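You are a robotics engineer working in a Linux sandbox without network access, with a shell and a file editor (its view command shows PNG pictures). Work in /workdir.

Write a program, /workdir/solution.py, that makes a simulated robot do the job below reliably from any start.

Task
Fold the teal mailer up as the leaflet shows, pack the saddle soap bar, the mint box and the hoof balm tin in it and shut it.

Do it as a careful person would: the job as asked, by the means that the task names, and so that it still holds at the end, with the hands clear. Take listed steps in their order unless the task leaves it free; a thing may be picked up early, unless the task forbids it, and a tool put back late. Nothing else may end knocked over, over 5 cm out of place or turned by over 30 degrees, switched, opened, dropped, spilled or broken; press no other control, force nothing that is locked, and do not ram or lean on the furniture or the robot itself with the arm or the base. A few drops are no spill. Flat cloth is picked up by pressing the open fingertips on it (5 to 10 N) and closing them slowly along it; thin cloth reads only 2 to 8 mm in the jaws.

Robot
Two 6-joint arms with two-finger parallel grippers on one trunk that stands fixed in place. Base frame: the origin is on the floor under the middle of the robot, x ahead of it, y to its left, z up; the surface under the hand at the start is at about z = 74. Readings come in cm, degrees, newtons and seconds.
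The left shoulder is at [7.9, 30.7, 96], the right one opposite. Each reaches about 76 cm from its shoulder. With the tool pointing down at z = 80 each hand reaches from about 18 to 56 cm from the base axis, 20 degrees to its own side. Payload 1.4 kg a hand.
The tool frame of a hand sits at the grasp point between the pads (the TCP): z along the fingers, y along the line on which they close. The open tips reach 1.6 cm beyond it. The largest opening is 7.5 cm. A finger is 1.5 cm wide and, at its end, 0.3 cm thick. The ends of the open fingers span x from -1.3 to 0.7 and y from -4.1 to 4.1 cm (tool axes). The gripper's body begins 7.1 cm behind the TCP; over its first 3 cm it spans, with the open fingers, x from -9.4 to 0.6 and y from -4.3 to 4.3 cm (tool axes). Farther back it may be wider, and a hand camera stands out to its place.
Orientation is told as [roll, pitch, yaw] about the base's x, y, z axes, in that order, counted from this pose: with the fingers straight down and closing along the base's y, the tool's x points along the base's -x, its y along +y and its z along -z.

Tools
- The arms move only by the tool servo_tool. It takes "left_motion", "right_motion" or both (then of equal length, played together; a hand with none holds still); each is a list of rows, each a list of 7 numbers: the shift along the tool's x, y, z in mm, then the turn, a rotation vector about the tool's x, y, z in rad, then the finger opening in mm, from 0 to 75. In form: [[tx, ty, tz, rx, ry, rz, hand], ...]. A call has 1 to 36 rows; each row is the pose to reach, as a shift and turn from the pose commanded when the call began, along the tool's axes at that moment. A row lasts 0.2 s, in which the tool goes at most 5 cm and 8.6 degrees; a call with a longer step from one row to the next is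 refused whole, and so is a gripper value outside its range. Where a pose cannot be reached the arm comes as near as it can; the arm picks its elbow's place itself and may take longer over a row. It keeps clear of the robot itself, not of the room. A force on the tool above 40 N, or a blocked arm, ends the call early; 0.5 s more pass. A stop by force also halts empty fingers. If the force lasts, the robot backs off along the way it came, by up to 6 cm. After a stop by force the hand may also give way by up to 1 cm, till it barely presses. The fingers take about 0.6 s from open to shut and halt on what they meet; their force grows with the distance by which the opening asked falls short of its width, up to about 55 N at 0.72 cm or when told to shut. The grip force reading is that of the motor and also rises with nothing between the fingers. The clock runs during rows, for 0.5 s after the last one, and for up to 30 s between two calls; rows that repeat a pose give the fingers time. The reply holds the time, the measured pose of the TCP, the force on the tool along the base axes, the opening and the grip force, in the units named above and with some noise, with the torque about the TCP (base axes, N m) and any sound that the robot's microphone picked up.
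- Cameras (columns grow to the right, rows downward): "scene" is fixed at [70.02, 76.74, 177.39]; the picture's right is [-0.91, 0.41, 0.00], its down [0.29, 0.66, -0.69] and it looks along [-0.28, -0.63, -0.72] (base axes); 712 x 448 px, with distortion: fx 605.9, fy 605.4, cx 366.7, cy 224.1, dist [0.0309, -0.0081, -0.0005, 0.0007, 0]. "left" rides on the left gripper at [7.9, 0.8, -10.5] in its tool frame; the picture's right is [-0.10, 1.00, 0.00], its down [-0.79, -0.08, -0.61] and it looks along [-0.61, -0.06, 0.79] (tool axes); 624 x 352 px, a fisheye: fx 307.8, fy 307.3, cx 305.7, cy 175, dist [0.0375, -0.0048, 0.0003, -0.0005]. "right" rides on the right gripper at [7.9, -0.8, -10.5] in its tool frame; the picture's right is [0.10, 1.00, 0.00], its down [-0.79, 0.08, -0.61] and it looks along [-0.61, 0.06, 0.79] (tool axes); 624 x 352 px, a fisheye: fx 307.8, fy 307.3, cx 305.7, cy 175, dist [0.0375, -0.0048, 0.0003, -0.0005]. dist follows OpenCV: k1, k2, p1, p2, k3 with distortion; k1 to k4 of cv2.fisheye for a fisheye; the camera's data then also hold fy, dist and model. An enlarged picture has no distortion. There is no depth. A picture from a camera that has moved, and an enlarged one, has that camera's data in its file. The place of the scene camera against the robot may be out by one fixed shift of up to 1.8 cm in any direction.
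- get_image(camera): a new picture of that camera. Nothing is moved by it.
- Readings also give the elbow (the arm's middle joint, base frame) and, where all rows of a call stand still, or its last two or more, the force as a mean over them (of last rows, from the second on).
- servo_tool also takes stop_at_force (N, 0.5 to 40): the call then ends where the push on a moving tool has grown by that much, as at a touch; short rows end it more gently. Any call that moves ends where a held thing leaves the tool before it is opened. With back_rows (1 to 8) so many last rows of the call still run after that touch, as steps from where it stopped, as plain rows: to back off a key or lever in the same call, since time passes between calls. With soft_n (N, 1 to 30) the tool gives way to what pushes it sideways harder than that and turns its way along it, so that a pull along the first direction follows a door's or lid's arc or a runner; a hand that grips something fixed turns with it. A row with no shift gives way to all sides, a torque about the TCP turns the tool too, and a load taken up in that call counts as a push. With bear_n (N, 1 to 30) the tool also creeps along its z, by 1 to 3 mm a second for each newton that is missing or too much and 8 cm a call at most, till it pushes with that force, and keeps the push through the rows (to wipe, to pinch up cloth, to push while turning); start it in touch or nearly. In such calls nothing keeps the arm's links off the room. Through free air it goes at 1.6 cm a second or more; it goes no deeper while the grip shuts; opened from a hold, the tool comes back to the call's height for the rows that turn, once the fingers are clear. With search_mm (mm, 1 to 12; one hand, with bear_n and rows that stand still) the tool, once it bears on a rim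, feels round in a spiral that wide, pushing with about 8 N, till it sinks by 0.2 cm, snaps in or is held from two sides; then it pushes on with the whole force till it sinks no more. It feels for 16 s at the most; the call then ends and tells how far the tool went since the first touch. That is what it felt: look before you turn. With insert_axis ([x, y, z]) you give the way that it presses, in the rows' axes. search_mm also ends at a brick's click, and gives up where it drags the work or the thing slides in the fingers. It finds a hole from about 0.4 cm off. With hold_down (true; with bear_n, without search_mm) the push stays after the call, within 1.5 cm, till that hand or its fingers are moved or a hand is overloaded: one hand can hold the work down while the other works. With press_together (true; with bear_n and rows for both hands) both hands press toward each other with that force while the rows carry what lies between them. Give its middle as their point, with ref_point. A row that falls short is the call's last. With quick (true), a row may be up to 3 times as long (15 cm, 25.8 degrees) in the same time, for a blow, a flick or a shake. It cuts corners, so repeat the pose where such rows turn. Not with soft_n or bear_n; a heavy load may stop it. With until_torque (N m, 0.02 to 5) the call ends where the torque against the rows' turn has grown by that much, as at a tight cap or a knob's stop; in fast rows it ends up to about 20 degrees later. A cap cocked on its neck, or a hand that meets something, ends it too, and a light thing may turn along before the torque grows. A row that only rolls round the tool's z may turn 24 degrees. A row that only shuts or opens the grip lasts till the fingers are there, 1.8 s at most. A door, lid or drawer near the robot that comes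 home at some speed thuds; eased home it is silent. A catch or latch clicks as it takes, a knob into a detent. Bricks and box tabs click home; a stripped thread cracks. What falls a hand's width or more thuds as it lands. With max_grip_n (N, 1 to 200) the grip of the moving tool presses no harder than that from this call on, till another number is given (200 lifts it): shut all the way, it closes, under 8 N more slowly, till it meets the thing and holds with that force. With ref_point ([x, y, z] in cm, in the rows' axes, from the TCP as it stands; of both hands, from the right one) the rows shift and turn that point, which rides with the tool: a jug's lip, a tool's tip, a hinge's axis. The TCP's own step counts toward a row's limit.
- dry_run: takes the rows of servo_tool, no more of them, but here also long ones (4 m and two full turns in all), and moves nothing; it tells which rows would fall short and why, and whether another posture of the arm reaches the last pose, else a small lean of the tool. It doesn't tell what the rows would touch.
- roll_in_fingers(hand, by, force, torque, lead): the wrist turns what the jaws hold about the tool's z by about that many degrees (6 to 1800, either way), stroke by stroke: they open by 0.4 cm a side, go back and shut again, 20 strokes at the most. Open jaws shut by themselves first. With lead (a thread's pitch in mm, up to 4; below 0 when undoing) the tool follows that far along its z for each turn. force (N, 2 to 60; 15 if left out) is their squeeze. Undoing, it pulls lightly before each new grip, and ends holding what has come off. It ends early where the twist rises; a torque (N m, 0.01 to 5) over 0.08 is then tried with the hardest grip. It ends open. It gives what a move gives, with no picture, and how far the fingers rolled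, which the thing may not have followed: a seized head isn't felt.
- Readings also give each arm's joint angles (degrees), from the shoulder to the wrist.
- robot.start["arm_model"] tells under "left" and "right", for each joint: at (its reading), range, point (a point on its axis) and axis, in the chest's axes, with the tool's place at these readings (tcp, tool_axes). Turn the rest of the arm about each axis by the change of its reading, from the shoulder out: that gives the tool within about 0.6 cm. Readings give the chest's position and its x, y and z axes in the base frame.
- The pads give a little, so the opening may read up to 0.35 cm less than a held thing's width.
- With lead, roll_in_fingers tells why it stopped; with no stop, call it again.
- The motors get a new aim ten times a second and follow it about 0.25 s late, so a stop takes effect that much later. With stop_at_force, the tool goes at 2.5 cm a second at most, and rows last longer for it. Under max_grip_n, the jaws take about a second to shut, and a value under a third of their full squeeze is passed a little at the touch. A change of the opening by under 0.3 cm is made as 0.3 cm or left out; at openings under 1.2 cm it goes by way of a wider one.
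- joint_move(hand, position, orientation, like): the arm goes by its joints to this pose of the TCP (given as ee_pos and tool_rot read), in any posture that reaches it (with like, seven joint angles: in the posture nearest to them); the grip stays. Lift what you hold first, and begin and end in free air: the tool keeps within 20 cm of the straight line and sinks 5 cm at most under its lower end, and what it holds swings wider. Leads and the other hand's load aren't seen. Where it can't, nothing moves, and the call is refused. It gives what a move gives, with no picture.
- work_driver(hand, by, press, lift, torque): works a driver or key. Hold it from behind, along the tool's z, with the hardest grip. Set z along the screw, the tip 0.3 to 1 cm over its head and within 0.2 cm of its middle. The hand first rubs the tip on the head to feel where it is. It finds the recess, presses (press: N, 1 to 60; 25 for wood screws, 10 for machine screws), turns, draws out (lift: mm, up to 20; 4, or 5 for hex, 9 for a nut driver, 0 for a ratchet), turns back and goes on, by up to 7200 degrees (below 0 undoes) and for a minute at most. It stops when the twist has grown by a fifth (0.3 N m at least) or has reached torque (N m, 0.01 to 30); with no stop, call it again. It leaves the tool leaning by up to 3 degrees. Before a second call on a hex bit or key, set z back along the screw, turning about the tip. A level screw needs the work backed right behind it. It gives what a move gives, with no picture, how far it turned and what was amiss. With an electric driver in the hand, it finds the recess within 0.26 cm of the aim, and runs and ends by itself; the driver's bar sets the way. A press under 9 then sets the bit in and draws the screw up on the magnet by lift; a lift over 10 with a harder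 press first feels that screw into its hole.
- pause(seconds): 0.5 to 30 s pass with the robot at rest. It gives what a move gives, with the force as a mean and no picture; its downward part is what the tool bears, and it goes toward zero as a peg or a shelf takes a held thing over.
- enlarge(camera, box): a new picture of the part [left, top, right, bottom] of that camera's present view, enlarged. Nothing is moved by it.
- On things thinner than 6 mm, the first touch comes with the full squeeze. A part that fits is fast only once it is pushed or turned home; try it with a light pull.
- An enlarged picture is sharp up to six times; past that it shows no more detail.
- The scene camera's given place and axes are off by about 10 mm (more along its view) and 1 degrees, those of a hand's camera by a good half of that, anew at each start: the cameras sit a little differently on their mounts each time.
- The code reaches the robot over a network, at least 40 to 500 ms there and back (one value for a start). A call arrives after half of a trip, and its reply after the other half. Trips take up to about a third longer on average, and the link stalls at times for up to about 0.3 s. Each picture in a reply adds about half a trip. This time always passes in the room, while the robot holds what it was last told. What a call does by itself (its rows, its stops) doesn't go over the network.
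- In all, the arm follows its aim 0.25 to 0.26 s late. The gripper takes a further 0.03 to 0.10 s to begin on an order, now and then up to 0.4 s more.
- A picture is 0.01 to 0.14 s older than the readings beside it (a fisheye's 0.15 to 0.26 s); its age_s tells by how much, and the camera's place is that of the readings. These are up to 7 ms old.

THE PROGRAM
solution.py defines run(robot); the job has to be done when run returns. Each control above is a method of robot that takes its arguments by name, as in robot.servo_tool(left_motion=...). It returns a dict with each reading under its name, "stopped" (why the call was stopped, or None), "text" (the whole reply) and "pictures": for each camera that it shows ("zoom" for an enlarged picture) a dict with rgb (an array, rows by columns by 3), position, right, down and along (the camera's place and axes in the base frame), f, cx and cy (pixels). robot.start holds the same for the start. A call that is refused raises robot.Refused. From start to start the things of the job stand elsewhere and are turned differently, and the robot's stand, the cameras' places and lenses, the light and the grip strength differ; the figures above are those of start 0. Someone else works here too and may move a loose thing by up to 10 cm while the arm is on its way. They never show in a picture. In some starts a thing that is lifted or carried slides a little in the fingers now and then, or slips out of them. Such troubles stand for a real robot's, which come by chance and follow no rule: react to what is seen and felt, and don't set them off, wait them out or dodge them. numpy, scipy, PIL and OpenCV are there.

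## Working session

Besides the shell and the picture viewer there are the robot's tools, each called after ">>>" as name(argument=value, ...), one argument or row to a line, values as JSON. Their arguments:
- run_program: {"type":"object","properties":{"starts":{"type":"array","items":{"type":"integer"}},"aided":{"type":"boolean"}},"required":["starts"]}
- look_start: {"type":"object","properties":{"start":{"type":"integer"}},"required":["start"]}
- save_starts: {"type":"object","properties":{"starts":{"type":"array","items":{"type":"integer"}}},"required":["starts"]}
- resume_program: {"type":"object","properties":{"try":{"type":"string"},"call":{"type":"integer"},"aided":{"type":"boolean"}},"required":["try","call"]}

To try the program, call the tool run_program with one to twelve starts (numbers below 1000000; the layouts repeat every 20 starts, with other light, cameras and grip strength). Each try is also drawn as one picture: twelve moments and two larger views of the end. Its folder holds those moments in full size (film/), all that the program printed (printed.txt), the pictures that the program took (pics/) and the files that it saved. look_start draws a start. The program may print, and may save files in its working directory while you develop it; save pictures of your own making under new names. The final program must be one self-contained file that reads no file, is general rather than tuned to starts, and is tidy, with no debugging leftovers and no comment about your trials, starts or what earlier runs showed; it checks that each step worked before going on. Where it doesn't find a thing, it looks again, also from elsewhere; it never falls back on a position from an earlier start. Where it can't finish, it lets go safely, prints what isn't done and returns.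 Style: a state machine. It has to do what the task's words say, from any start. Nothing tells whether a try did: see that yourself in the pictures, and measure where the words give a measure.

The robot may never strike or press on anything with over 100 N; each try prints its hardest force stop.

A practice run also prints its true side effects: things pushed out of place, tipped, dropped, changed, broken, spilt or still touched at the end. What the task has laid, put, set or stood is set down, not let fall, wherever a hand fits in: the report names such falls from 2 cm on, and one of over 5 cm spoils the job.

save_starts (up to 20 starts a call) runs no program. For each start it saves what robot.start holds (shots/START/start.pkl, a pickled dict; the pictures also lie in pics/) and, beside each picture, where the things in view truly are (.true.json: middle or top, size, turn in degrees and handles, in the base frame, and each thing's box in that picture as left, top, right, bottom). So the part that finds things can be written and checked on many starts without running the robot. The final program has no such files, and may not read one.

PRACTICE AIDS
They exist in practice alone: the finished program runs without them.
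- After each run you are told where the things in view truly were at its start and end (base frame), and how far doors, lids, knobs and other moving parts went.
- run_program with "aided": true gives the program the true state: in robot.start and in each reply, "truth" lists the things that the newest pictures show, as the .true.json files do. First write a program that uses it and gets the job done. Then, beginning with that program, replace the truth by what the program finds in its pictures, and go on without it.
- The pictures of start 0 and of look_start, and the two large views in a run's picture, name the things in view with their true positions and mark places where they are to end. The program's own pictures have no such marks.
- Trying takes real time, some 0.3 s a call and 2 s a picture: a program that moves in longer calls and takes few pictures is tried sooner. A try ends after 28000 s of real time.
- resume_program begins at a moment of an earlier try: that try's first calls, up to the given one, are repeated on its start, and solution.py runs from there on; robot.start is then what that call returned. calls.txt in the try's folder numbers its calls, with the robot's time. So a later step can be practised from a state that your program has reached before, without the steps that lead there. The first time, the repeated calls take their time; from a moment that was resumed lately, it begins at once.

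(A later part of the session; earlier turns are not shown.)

```bash
cd /workdir; ls; wc -l src/*.py
```

```text
dev
pics
runs
shots
solution.py
src
src_078
start0
view
  178 src/a_base.py
  500 src/b_model.py
  159 src/c_rig.py
  472 src/d_moves.py
  126 src/e_items.py
  496 src/f_job.py
 1931 total
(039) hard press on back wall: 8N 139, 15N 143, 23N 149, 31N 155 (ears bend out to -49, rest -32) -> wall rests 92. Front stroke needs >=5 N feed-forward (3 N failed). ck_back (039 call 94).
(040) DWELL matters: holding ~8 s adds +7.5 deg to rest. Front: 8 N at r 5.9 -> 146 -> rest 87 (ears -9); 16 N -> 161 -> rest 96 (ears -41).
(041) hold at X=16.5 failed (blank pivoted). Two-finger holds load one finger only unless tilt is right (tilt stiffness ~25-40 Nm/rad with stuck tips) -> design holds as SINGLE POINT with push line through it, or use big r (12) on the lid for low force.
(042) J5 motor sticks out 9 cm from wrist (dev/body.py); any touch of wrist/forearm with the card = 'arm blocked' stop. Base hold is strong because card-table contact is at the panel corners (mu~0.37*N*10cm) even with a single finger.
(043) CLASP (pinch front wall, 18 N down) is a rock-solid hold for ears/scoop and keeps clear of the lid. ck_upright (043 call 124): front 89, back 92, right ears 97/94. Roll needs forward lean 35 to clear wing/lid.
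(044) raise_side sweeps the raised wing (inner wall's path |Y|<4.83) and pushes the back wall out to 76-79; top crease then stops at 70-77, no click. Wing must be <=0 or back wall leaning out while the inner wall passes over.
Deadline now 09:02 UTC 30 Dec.
```

```bash
cd /workdir; cat src/f_job.py
```

```text
# ---------------------------------------------------------------- the job

LOOK = Pose(vec(14, -4, 17), tool(55, (-28, 18)), 7.5)
ASIDE = Pose(vec(25, -4, 16), tool(35, (-20, 10)), 7.5)
SURVEY = [Pose(vec(*tip), tool(yaw, lean), 7.5) for tip, yaw, lean in (
    ((22, -9, 22), 0, (0, 0)), ((30, -4, 21), -65, (8, 8)), ((24, 3, 20), -10, (0, 14)),
    ((17, -5, 21), 70, (-8, 0)), ((15, -6, 15), 30, (-25, 0)))]
CLOSE_VIEWS = [Pose(vec(*tip), tool(yaw, lean), 7.5) for tip, yaw, lean in (
    ((16, 0, 7), 20, (10, 0)), ((8, -9, 8), 0, (0, 28)), ((3, -2, 8), -45, (0, 5)), ((6, 5, 10), 0, (0, 22)),
    ((5, 0, 8), 0, (-30, 0)), ((6, -5, 9), 45, (-18, 18)), ((8, 0, 8), 80, (-40, 0)), ((10, 3, 10), 60, (0, 0)))]

# Outlines on one side of the mailer: what has to lie on the table, and what the card and the hands take up
# in front of the leaflet.
FOOTING = [(10, -6), (10, 6), (2, -9.5)]
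FLAT_OUTLINE = [(0, 28), (7, 27.6), (14, 19.5), (19, 14)]
LEAD_OUTLINE = [(25, 21), (29, 18), (31, 14)]
WORK_OUTLINE = [(0, 20), (12, 21), (25, 21), (33, 17), (39, 3)]

# Boxes (middle X, Y, half width, half depth) that the card sweeps, or in which the fingers pass low over the table.
BLANK_ZONES = [(0, 0, 22.6, 5.4), (0, 4.8, 13.7, 16.3), (0, 24, 7.8, 3.2)]
SHOVEL_ZONE = (18, 14.5, 5.5, 7.5)
WORK_ZONES = [(0, 0.5, 31, 6.5), (0, 15, 14.5, 28.5)]

SHUT = {'lid': 90, 'tuck': 90, 'left wing': 90, 'right wing': 90}
TRIES = 4
LEAST_AGREEMENT = 0.55


def outline(mailer, points, sides=(-1, 1)):
    return mailer.world([(side * x, y, 0) for side in sides for x, y in points])


class Plan:
    """The place for the first creases, which need the most room, the place for all the rest,
    and the hand that leads the first creases."""

    def __init__(self, ground):
        self.ground = ground
        grid = [SQUARE.but({'x': x, 'y': y, 'yaw': yaw})
                for x in np.arange(29.5, 42) for y in np.arange(-8, 9, 2) for yaw in (-95, -90, -85)]
        self.first, self.lead = min(((mailer, hand) for hand in ('right', 'left') for mailer in grid), key=self.flat_cost)
        self.work = min(grid, key=lambda mailer: self.cost(mailer, outline(mailer, WORK_OUTLINE), 1.2))

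    def cost(self, mailer, reach, x_spread):
        lack = (np.maximum(-on_map(self.ground.room, reach), 0).max()
                + np.maximum(0.5 - on_map(self.ground.table, outline(mailer, FOOTING)), 0).max())
        return (4 * lack + ((mailer['x'] - SQUARE['x']) / x_spread) ** 2
                + (mailer['y'] / 5) ** 2 + ((mailer['yaw'] + 90) / 4) ** 2)

    def flat_cost(self, choice):
        mailer, hand = choice
        reach = np.vstack([outline(mailer, FLAT_OUTLINE), outline(mailer, LEAD_OUTLINE, [SIDE[hand]])])
        return self.cost(mailer, reach, 6)

    def clearance(self, points, blank):
        """How far points lie from where the card and the fingers have yet to pass; blank is the mailer while flat."""
        zones = [(self.work, zone) for zone in WORK_ZONES]
        if blank:
            zones.append((self.first, vec(SIDE[self.lead], 1, 1, 1) * SHOVEL_ZONE))
            zones += [(blank.toward(self.first, part), zone) for part in (0.25, 0.5, 0.75, 1) for zone in BLANK_ZONES]
        beyond = np.array([np.abs(mailer.local(points)[..., :2] - zone[:2]) - zone[2:] for mailer, zone in zones])
        return (np.linalg.norm(np.maximum(beyond, 0), axis=-1) + np.minimum(beyond.max(-1), 0)).min(0)

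    def parking_place(self, item, spot, taken, blank, farthest):
        """The nearest place for this thing that is out of the way, handy and clear of the points that are taken."""
        hand, points = hand_for(spot.centre), MAP_POINTS[::2, ::2].reshape(-1, 3)
        reach = np.linalg.norm((points - arm_base(SIDE[hand]))[:, :2], axis=1)
        points, reach = points[(reach > 28) & (reach < farthest)], reach[(reach > 28) & (reach < farthest)]
        corners = footprint(item, points, bearing(hand, points))
        clear, inside = self.clearance(corners, blank).min(-1), on_map(self.ground.table, corners).min(-1)
        apart = np.min([np.linalg.norm(corners - point, axis=-1).min(-1) for point in taken] or [clear + 9], 0)
        lacks = [(3 - clear) / 2, 5 * (1.2 - clear), (4 - inside) / 2, 5 * (1 - inside), (5 - apart) / 2, 5 * (2.5 - apart),
                 32 - reach, 30 - points[:, 0], 10 + SIDE[hand] * points[:, 1]]
        cost = 10 * np.maximum(lacks, 0).sum(0) + np.linalg.norm(points - spot.centre, axis=1) + np.abs(reach - 40) / 2
        return points[cost.argmin()]


class Job(Moves):
    """A state machine: after each step it looks, and the next state follows from what it then finds undone."""

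    def __init__(self, robot):
        super().__init__(Rig(robot), None)
        self.carrier = Carrier(self.rig)
        self.sessions, self.calibrated, self.lost = [], False, False
        self.ground = self.plan = self.lead = self.tin_hand = None
        self.spots, self.packed, self.locked = {}, set(), set()
        self.tries = Counter()

    def run(self):
        while state := self.next_state():
            self.tries[state] += 1
            if self.tries[state] > TRIES * (3 if state[0] in ('shift', 'look') else 1):
                print('Not done:', ' '.join(state).replace('_', ' '), 'and what follows it.')
                return
            self.attempt(state)

    def attempt(self, state):
        try:
            getattr(self, state[0])(*state[1:])
        except (Setback, self.rig.robot.Refused) as setback:
            print(' '.join(state), '-', setback)
            self.recover()

    def next_state(self):
        mailer = self.mailer
        if mailer is None:
            return ('survey',)
        if self.lost:
            return ('look',)
        ears = {hand: min(mailer[f'{hand} front ear'], mailer[f'{hand} back ear']) for hand in HANDS}
        begun, flat = max(ears.values()) > 40, self.flat()
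        if len(self.packed) == len(ITEMS) and self.opening() < 60:
            return None if self.opening() < 4 else ('press',) if self.opening() < 31 else ('close',)
        for item in ITEMS:
            if not self.locked and self.in_the_way(item):
                return 'park', item.name
        if not mailer.near(self.plan.first if flat else self.plan.work, 2.2, 4.5):
            return ('shift',)
        if not self.calibrated:
            return ('calibrate',)
        if flat:
            return ('crease',)
        for wall in ('back', 'front'):
            if not begun and mailer[wall] < 80 - 4 * self.tries[wall + '_wall',]:
                return (wall + '_wall',)
        for hand in (OTHER[self.lead], self.lead):
            if ears[hand] < 78 and mailer[f'{hand} outer'] < 70:
                return 'ears', hand
        for hand in (self.lead, OTHER[self.lead]):
            if not self.rolled(hand):
                return 'side', hand
            if hand not in self.locked:
                return 'lock', hand
        for item in ITEMS:
            if item.name not in self.packed:
                return 'pack', item.name
        if mailer['tuck'] < 58 and min(mailer[f'{hand} wing'] for hand in HANDS) < 40:
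            return ('tuck',)
        for hand in HANDS:
            if mailer[f'{hand} wing'] < 87 - self.tries['wing', hand]:
                return 'wing', hand
        for hand in HANDS:
            if mailer[f'{hand} wing'] > 94 + 2 * self.tries['square_wing', hand]:
                return 'square_wing', hand
        return ('close',)

    def rolled(self, hand):
        return self.mailer[f'{hand} outer'] > 80 and self.mailer[f'{hand} top'] + self.mailer[f'{hand} inner'] > 165

    def flat(self):
        """The mailer, as long as its front and back creases are not broken."""
        if min(self.mailer['back'] - 22, self.mailer['front'] - 7) < 0:
            return self.mailer

    def in_the_way(self, item):
        spot = self.spots.get(item.name)
        return spot and self.plan.clearance(footprint(item, spot.centre, spot.heading), self.flat()).min() < 0.5

    # ------------------------------------------------------------ looking

    def both(self, pose, mailer=None, **options):
        self.rig.move({hand: arm.sweep(self.placed(hand, pose, mailer or self.stand()))
                       for hand, arm in self.rig.hands.items()}, speed=3.5, turn=7, **options)

    def stand(self):
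        """The frame for looking and waiting: the mailer's, as far as that is safe for the hands."""
        return SQUARE.but({'x': np.clip(self.mailer['x'], 34, 41), 'y': np.clip(self.mailer['y'], -8, 8)})

    def look(self, expected=None):
        """Finds the mailer anew, starting from the creases' expected angles; if need be, from elsewhere too."""
        self.mailer, self.lost, views = self.mailer.but(expected or {}), True, []
        for pose in (LOOK, SURVEY[0], SURVEY[3]):
            self.both(pose, rest=5)
            views += [self.rig.view(hand) for hand in HANDS]
            mailer, agreement = self.measure(views, self.mailer)
            if agreement < LEAST_AGREEMENT:
                mailer, agreement = self.measure(views, search_near(views, self.mailer))
            if agreement >= LEAST_AGREEMENT:
                self.mailer, self.lost = mailer, False
                return
        raise Setback('the mailer is not to be made out')

    def measure(self, views, expected):
        fixed = [name for hand in self.locked for name in side_creases(hand)]
        return estimate(views, expected, [name for name in CREASES if name not in fixed])

    def in_box(self, points):
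        return np.all(np.abs(self.mailer.local(points)[..., :2]) < (8, 4.6), -1)

    def find(self, item, views, boxed=False):
        if boxed:
            return find_item(item, views, self.in_box, CARD)
        return find_item(item, views, lambda points: on_map(self.ground.table, points) > 0)

    def fit_arms(self, blank, views):
        """Adds these views of the flat blank to the arms' calibration; gives the blank's true place."""
        sessions = self.sessions + [(blank, [view for view in views if fit_camera(view, blank) > 50])]
        for _ in range(2):
            if min(sum(view.hand == hand for view in sessions[-1][1]) for hand in HANDS) < 2:
                raise Setback('too few pictures show the blank')
            blanks, misfits = calibrate(self.rig.hands, sessions)
            good = iter(misfits < 3)
            sessions = [(blank, [view for view in views if next(good)]) for blank, (_, views) in zip(blanks, sessions)]
            if misfits.max() < 3:
                break
        self.sessions = sessions
        self.rig.wait()
        for view in views:
            arm = self.rig.hands[view.hand]
            view.eye, view.axes = arm.camera(view.q + arm.deviation(view.q, view.lead))
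        for arm in self.rig.hands.values():
            arm.recalibrated(self.rig.reply)
        return blanks[-1]

    def survey(self):
        views = []
        for pose in SURVEY:
            self.both(pose, SQUARE, rest=5)
            views += [self.rig.view(hand) for hand in HANDS]
        blank = search_blank(views)
        if blank is None:
            raise Setback('no flat mailer is in sight')
        self.mailer = self.fit_arms(blank, views)
        self.ground = Ground(views, self.mailer)
        self.plan = Plan(self.ground)
        self.lead = self.plan.lead
        self.spots = {item.name: spot for item in ITEMS if (spot := self.find(item, views))}

    def calibrate(self):
        views, stand = [], self.stand().but({'x': max(self.mailer['x'], 36)})
        self.both(ASIDE)
        for hand, arm in self.rig.hands.items():
            for pose in [self.placed(hand, pose, stand) for pose in CLOSE_VIEWS] + [self.placed(hand, LOOK, self.stand())]:
                if arm.ease(pose) > 0:
                    self.rig.move({hand: [pose]}, speed=3, turn=6, rest=5)
                    views.append(self.rig.view(hand))
            self.go(hand, ASIDE, speed=3.5)
        self.mailer = self.fit_arms(self.mailer, views)
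        self.calibrated = True
        self.look()

    def recover(self):
        """Lets go and backs out the way that the fingers came; the mailer has then to be found anew."""
        self.lost = self.mailer is not None
        for _ in range(3):
            try:
                return self.back_out()
            except (Setback, self.rig.robot.Refused) as setback:
                print('backing out -', setback)

    def back_out(self):
        rig, paths = self.rig, {}
        if rig.adrift:
            rig.regain()
        if rig.laden:
            self.carrier.put_aside(rig.laden)
        for hand, arm in rig.hands.items():
            held = rig.at(hand).gap
            free = Pose(arm.pose.tip, arm.pose.R, min(held + 2, 7.5) if held > 0.1 else 0)
            away = [free._replace(tip=free.tip - back * free.R[:, 2] + rise * EZ) for back, rise in ((8, 1), (5, 1), (0, 5))]
            low = free.tip[2] < TABLE + 18
            paths[hand] = [free._replace(gap=arm.pose.gap), free, free, max(away, key=lambda pose: min(arm.ease(pose), 0)) if low else free]
        rig.move(paths, speed=1.5)

    # ------------------------------------------------------------ folding

    def shift(self):
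        mailer, goal = self.mailer, self.plan.first if self.flat() else self.plan.work
        if mailer['front'] > 60:
            self.rig.move({OTHER[self.lead]: [self.placed(OTHER[self.lead], ASIDE, self.stand())]})
            self.drag_by_wall(self.lead, goal)
        else:
            self.drag(goal, [(12.5, 0), (19, 0)] + ([(11, 8), (10.5, 17)] if mailer['back'] < 12 else []))
        self.look()

    def crease(self):
        """Breaks the front and the back crease, from under the lid."""
        lead, other = self.lead, OTHER[self.lead]
        cramped = np.clip((34.5 - self.mailer['x']) / 5, 0, 1)
        self.go(lead, Pose(vec(20, 10, 12), tool(10, (-15, 12)), 3.5))
        self.hold(other, 7, 15.5, 21, 3 + 12 * sind(self.mailer['back']), (-33, 8), 0.2)
        if self.mailer[f'{lead} wing'] < 8:
            self.scoop_wing(lead)
        self.slide_under_lid(lead)
        if self.where(lead)[0] > 7.8:
            raise Setback('the finger did not get under the lid')
        self.let_go(other, 3)
        self.hold(other, 2, -7.4, 22, 2.5, (-30 + 12 * cramped, -12 * cramped))
        self.tip_base(lead)
        self.let_go(other, 4)
        self.hold(other, 6.5, 0.3, 23, 3, (-35, 10 - 5 * cramped))
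        self.raise_back_wall(lead)
        self.let_go(other, 8)
        self.go(lead, Pose(vec(21, 8, 12), tool(20, (-45, 10)), 7.5))
        self.look({'front': 18, 'back': 42, f'{lead} wing': 14})

    def back_wall(self):
        lead, other = self.lead, OTHER[self.lead]
        self.go(lead, Pose(vec(23, 5, 14), tool(50, (-48, 5)), 7.5))
        self.hold(other, 5.5, -1.5, 22, 4, (-38, 12))
        self.bend_back_wall(lead, 11 + 4 * self.tries['back_wall',])
        self.let_go(other, 8)
        self.look({'back': 87, 'lid': -38, 'left back ear': -34, 'right back ear': -34})

    def front_wall(self):
        lead, other = self.lead, OTHER[self.lead]
        self.go(lead, Pose(vec(17, -10, 10), tool(85, (-38, 8))))
        self.hold(other, 5.5, 1.8, 22, 5)
        self.bend_front_wall(lead, 8 + 4 * self.tries['front_wall',])
        self.let_go(other, 10)
        self.look({'front': 87, 'left front ear': -14, 'right front ear': -14})

    def ears(self, hand):
        other, due = OTHER[hand], [wall for wall in ('front', 'back') if self.mailer[f'{hand} {wall} ear'] < 78]
        self.go(hand, Pose(vec(22, -2, 11), tool(10, (-48, 0))))
        self.clasp(other)
        self.mailer = self.mailer.but({'front': 90})
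        for wall in due:
            self.fold_ear(hand, wall)
        self.go(hand, Pose(vec(22, 0, 12), tool(30, (-40, 0))))
        self.unclasp(other)
        self.look({'front': 84, 'back': min(self.mailer['back'], 72), **{f'{hand} {wall} ear': 93 for wall in due}})

    def side(self, hand):
        other, clicks = OTHER[hand], self.rig.clicks
        self.go(hand, Pose(vec(22, -1, 11), tool(10, (-48, 10))))
        self.clasp(other)
        if self.mailer['back'] < 84:
            self.right_back_wall(hand)
        self.raise_side(hand)
        if not self.roll_side(hand):
            raise Setback('the inner wall did not roll over')
        self.unclasp(other)
        self.go(other, Pose(vec(22, -3, 14), tool(0, (-25, 15)), 5))
        self.lock_side(hand)
        if self.rig.clicks > clicks:
            self.locked.add(hand)
        self.unclasp(hand)
        self.look({'front': 88, 'back': 88, **{f'{hand} {part}': 90 for part in ('outer', 'top', 'inner', 'front ear', 'back ear')}})

    def lock(self, hand):
        clicks = self.rig.clicks
        self.go(OTHER[hand], ASIDE)
        self.press_ridge(hand)
        if self.rig.clicks > clicks or self.tries['lock', hand] > 1:
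            self.locked.add(hand)
        self.look()

    def tuck(self):
        """One hand holds the lid upright while the other folds the tuck flap and the wing on its side."""
        holder = min(HANDS, key=lambda hand: (self.mailer[f'{hand} wing'] > 40, SIDE[hand] * (self.mailer['y'] + 1.5) < 0))
        other = OTHER[holder]
        self.go(holder, Pose(vec(24, 3, 15), tool(45, (-45, 0)), 7.5))
        self.clasp(other, force=12, height=3, opening=4)
        self.clasp_lid(holder)
        self.unclasp(other)
        self.go(other, Pose(vec(12, 1, 24), tool(80, (-45, 12)), 4.5))
        self.fold_tuck(other, 117 + 7 * self.tries['tuck',])
        self.go(other, Pose(vec(16, 1, 21), tool(50, (-55, 10))))
        if self.mailer[f'{other} wing'] < 84:
            self.go(other, Pose(vec(20, 7, 16), tool(10, (-65, 10))))
            self.fold_wing(other, 0.7, 156)
        self.stand_lid(holder)
        self.unclasp(holder)
        self.look({'lid': -4, 'tuck': 74, f'{other} wing': 92})

    def wing(self, hand):
        other = OTHER[hand]
        self.go(hand, Pose(vec(24, 7, 15), tool(30, (-60, 10))))
        self.clasp(other, force=14, height=3, opening=4)
        self.fold_wing(hand, 2.2, 164 + 2 * self.tries['wing', hand])
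        self.unclasp(other)
        self.look({f'{hand} wing': 88})

    def square_wing(self, hand):
        self.go(OTHER[hand], ASIDE)
        self.ease_wing(hand)
        self.look({f'{hand} wing': 89})

    def over_lid(self):
        """Brings the nearer hand over the lid and the other one aside."""
        hand = 'right' if self.mailer['y'] < 1.5 else 'left'
        self.go(OTHER[hand], ASIDE)
        self.go(hand, Pose(vec(14, 0, 23), tool(70, (-40, 10)), 6))
        return hand

    def close(self):
        hand = self.over_lid()
        self.take_lid(hand)
        self.lower_lid(hand)
        self.press_lid(hand, 12)
        self.look(SHUT)

    def press(self):
        hand = self.over_lid()
        self.go(hand, self.pressing_lid(self.opening() + 25, 0))
        self.go(hand, self.pressing_lid(self.opening(), 2), speed=0.8)
        self.press_lid(hand, 12 + 3 * self.tries['press',])
        self.look(SHUT)

    # ------------------------------------------------------------ packing

    def search(self, item):
        """Looks for a thing from one place after another."""
        for pose in SURVEY[:4]:
            self.both(pose, SQUARE, rest=5)
            if spot := self.find(item, [self.rig.view(hand) for hand in HANDS]):
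                return spot
        raise Setback(f'the {item.name} is not in sight')

    def parking_place(self, item, spot, farthest):
        taken = [point for other in ITEMS if other != item and other.name in self.spots
                 for point in footprint(other, *self.spots[other.name][:2])]
        return self.plan.parking_place(item, spot, taken, self.flat(), farthest)

    def look_closely(self, item, grasp, spot, tolerance):
        """Whether the hand's camera finds the thing where the grasp expects it; and both, set right."""
        found = self.find(item, [self.rig.view(grasp.hand)])
        if not found:
            return False, grasp, None
        turn = wrap(found.heading - grasp.heading, 180) if item.length > item.width else 0
        agreed = np.linalg.norm(found.centre - spot.centre) < tolerance and abs(turn) < 12
        return agreed, grasp._replace(heading=grasp.heading + turn), found

    def pick(self, item, leans=LEANS):
        """Finds the thing, brings it within reach if need be, and takes it once a close look agrees."""
        spot = self.spots.pop(item.name, None)
        self.both(ASIDE)
        for _ in range(6):
            spot = spot or self.search(item)
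            grasp = self.carrier.plan_grasp(item, spot, self.mailer, leans)
            if grasp is None:
                spot = self.carrier.fetch(item, spot, self.parking_place(item, spot, 44), self.mailer)
                spot = self.carrier.plan_grasp(item, spot, self.mailer, leans) and spot
                continue
            self.carrier.hover(grasp, spot)
            agreed, grasp, spot = self.look_closely(item, grasp, spot, 2.0)
            if not agreed:
                continue
            self.carrier.reach_round(grasp, spot)
            agreed, grasp, nearer = self.look_closely(item, grasp, spot, 1.2)
            spot = nearer or spot
            if agreed or not nearer:        # from so low down the sheen may hide its colour; the grip will tell
                self.carrier.take(item, grasp, spot)
                return grasp, spot
            self.carrier.back_off(grasp.hand)
        raise Setback(f'the {item.name} could not be taken')

    def park(self, name):
        item = next(item for item in ITEMS if item.name == name)
        grasp, spot = self.pick(item)
        goal = self.parking_place(item, spot, 49 + min(grasp.lean, 15) / 3)
        grasp = grasp._replace(heading=bearing(grasp.hand, goal))
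        self.carrier.travel(grasp.hand, over(goal, *grasp[1:], GRIP_HEIGHT + 3, 0), 0)
        self.carrier.set_down(item, grasp, goal)
        self.spots[name] = self.find(item, [self.rig.view(grasp.hand)]) or self.search(item)
        self.rig.move({grasp.hand: [over(goal, *grasp[1:], 14, 7.5)]}, speed=3.5)

    def pack(self, name):
        """The boxes go in side by side against the back wall, and the tin beside them, on the side that it comes from."""
        item = next(item for item in ITEMS if item.name == name)
        tin = item.length == item.width
        if not self.tin_hand:
            self.tin_hand = hand_for((self.spots.get(ITEMS[-1].name) or self.search(ITEMS[-1])).centre)
        side = SIDE[self.tin_hand]
        if tin:
            self.make_room(self.tin_hand)
        grasp, _ = self.pick(item, LEANS[:2] if tin else LEANS)
        hand, mailer = grasp.hand, self.mailer
        grasp = grasp._replace(heading=mailer['yaw'] + 90 + 90 * side * tin)
        slot, beside = mailer.world(side * item.slot * EX), mailer.world(vec(19 * SIDE[hand], -1, 0))
        self.carrier.travel(hand, over(beside, *grasp[1:], GRIP_HEIGHT + 2, 0), 0)
        self.carrier.check_hold(item, hand)
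        self.rig.move({hand: [over(place, *grasp[1:], GRIP_HEIGHT + HEIGHT + 1.8, 0) for place in (beside, slot)]}, rest=4)
        self.carrier.set_down(item, grasp, slot, CARD, mailer.R @ (-0.8 * side * EX if tin else 1.1 * EY))
        self.rig.move({hand: [over(slot, *grasp[1:], 12, 7.5, 3)]}, rest=4)
        if self.find(item, [self.rig.view(hand)], True):
            self.packed.add(name)
        self.look()

    def make_room(self, hand):
        """Opens the fingers between the side wall and the boxes, which slides these together and away from it."""
        def pose(z, inner, outer):
            return Pose(vec((inner + outer) / 2, 1.1, z), tool(0, (0, 15)), outer - inner)

        self.go(OTHER[hand], ASIDE)
        self.go(hand, pose(10, 4.9, 6.1))
        self.go(hand, pose(1, 4.9, 6.1), speed=1.5, rest=1)
        self.go(hand, pose(1, 2.2, 7), speed=0.3, rest=2)
        self.go(hand, pose(1, 3, 6.6), pose(11, 3, 6.6), speed=1.5)


def run(robot):
    Job(robot).run()
```

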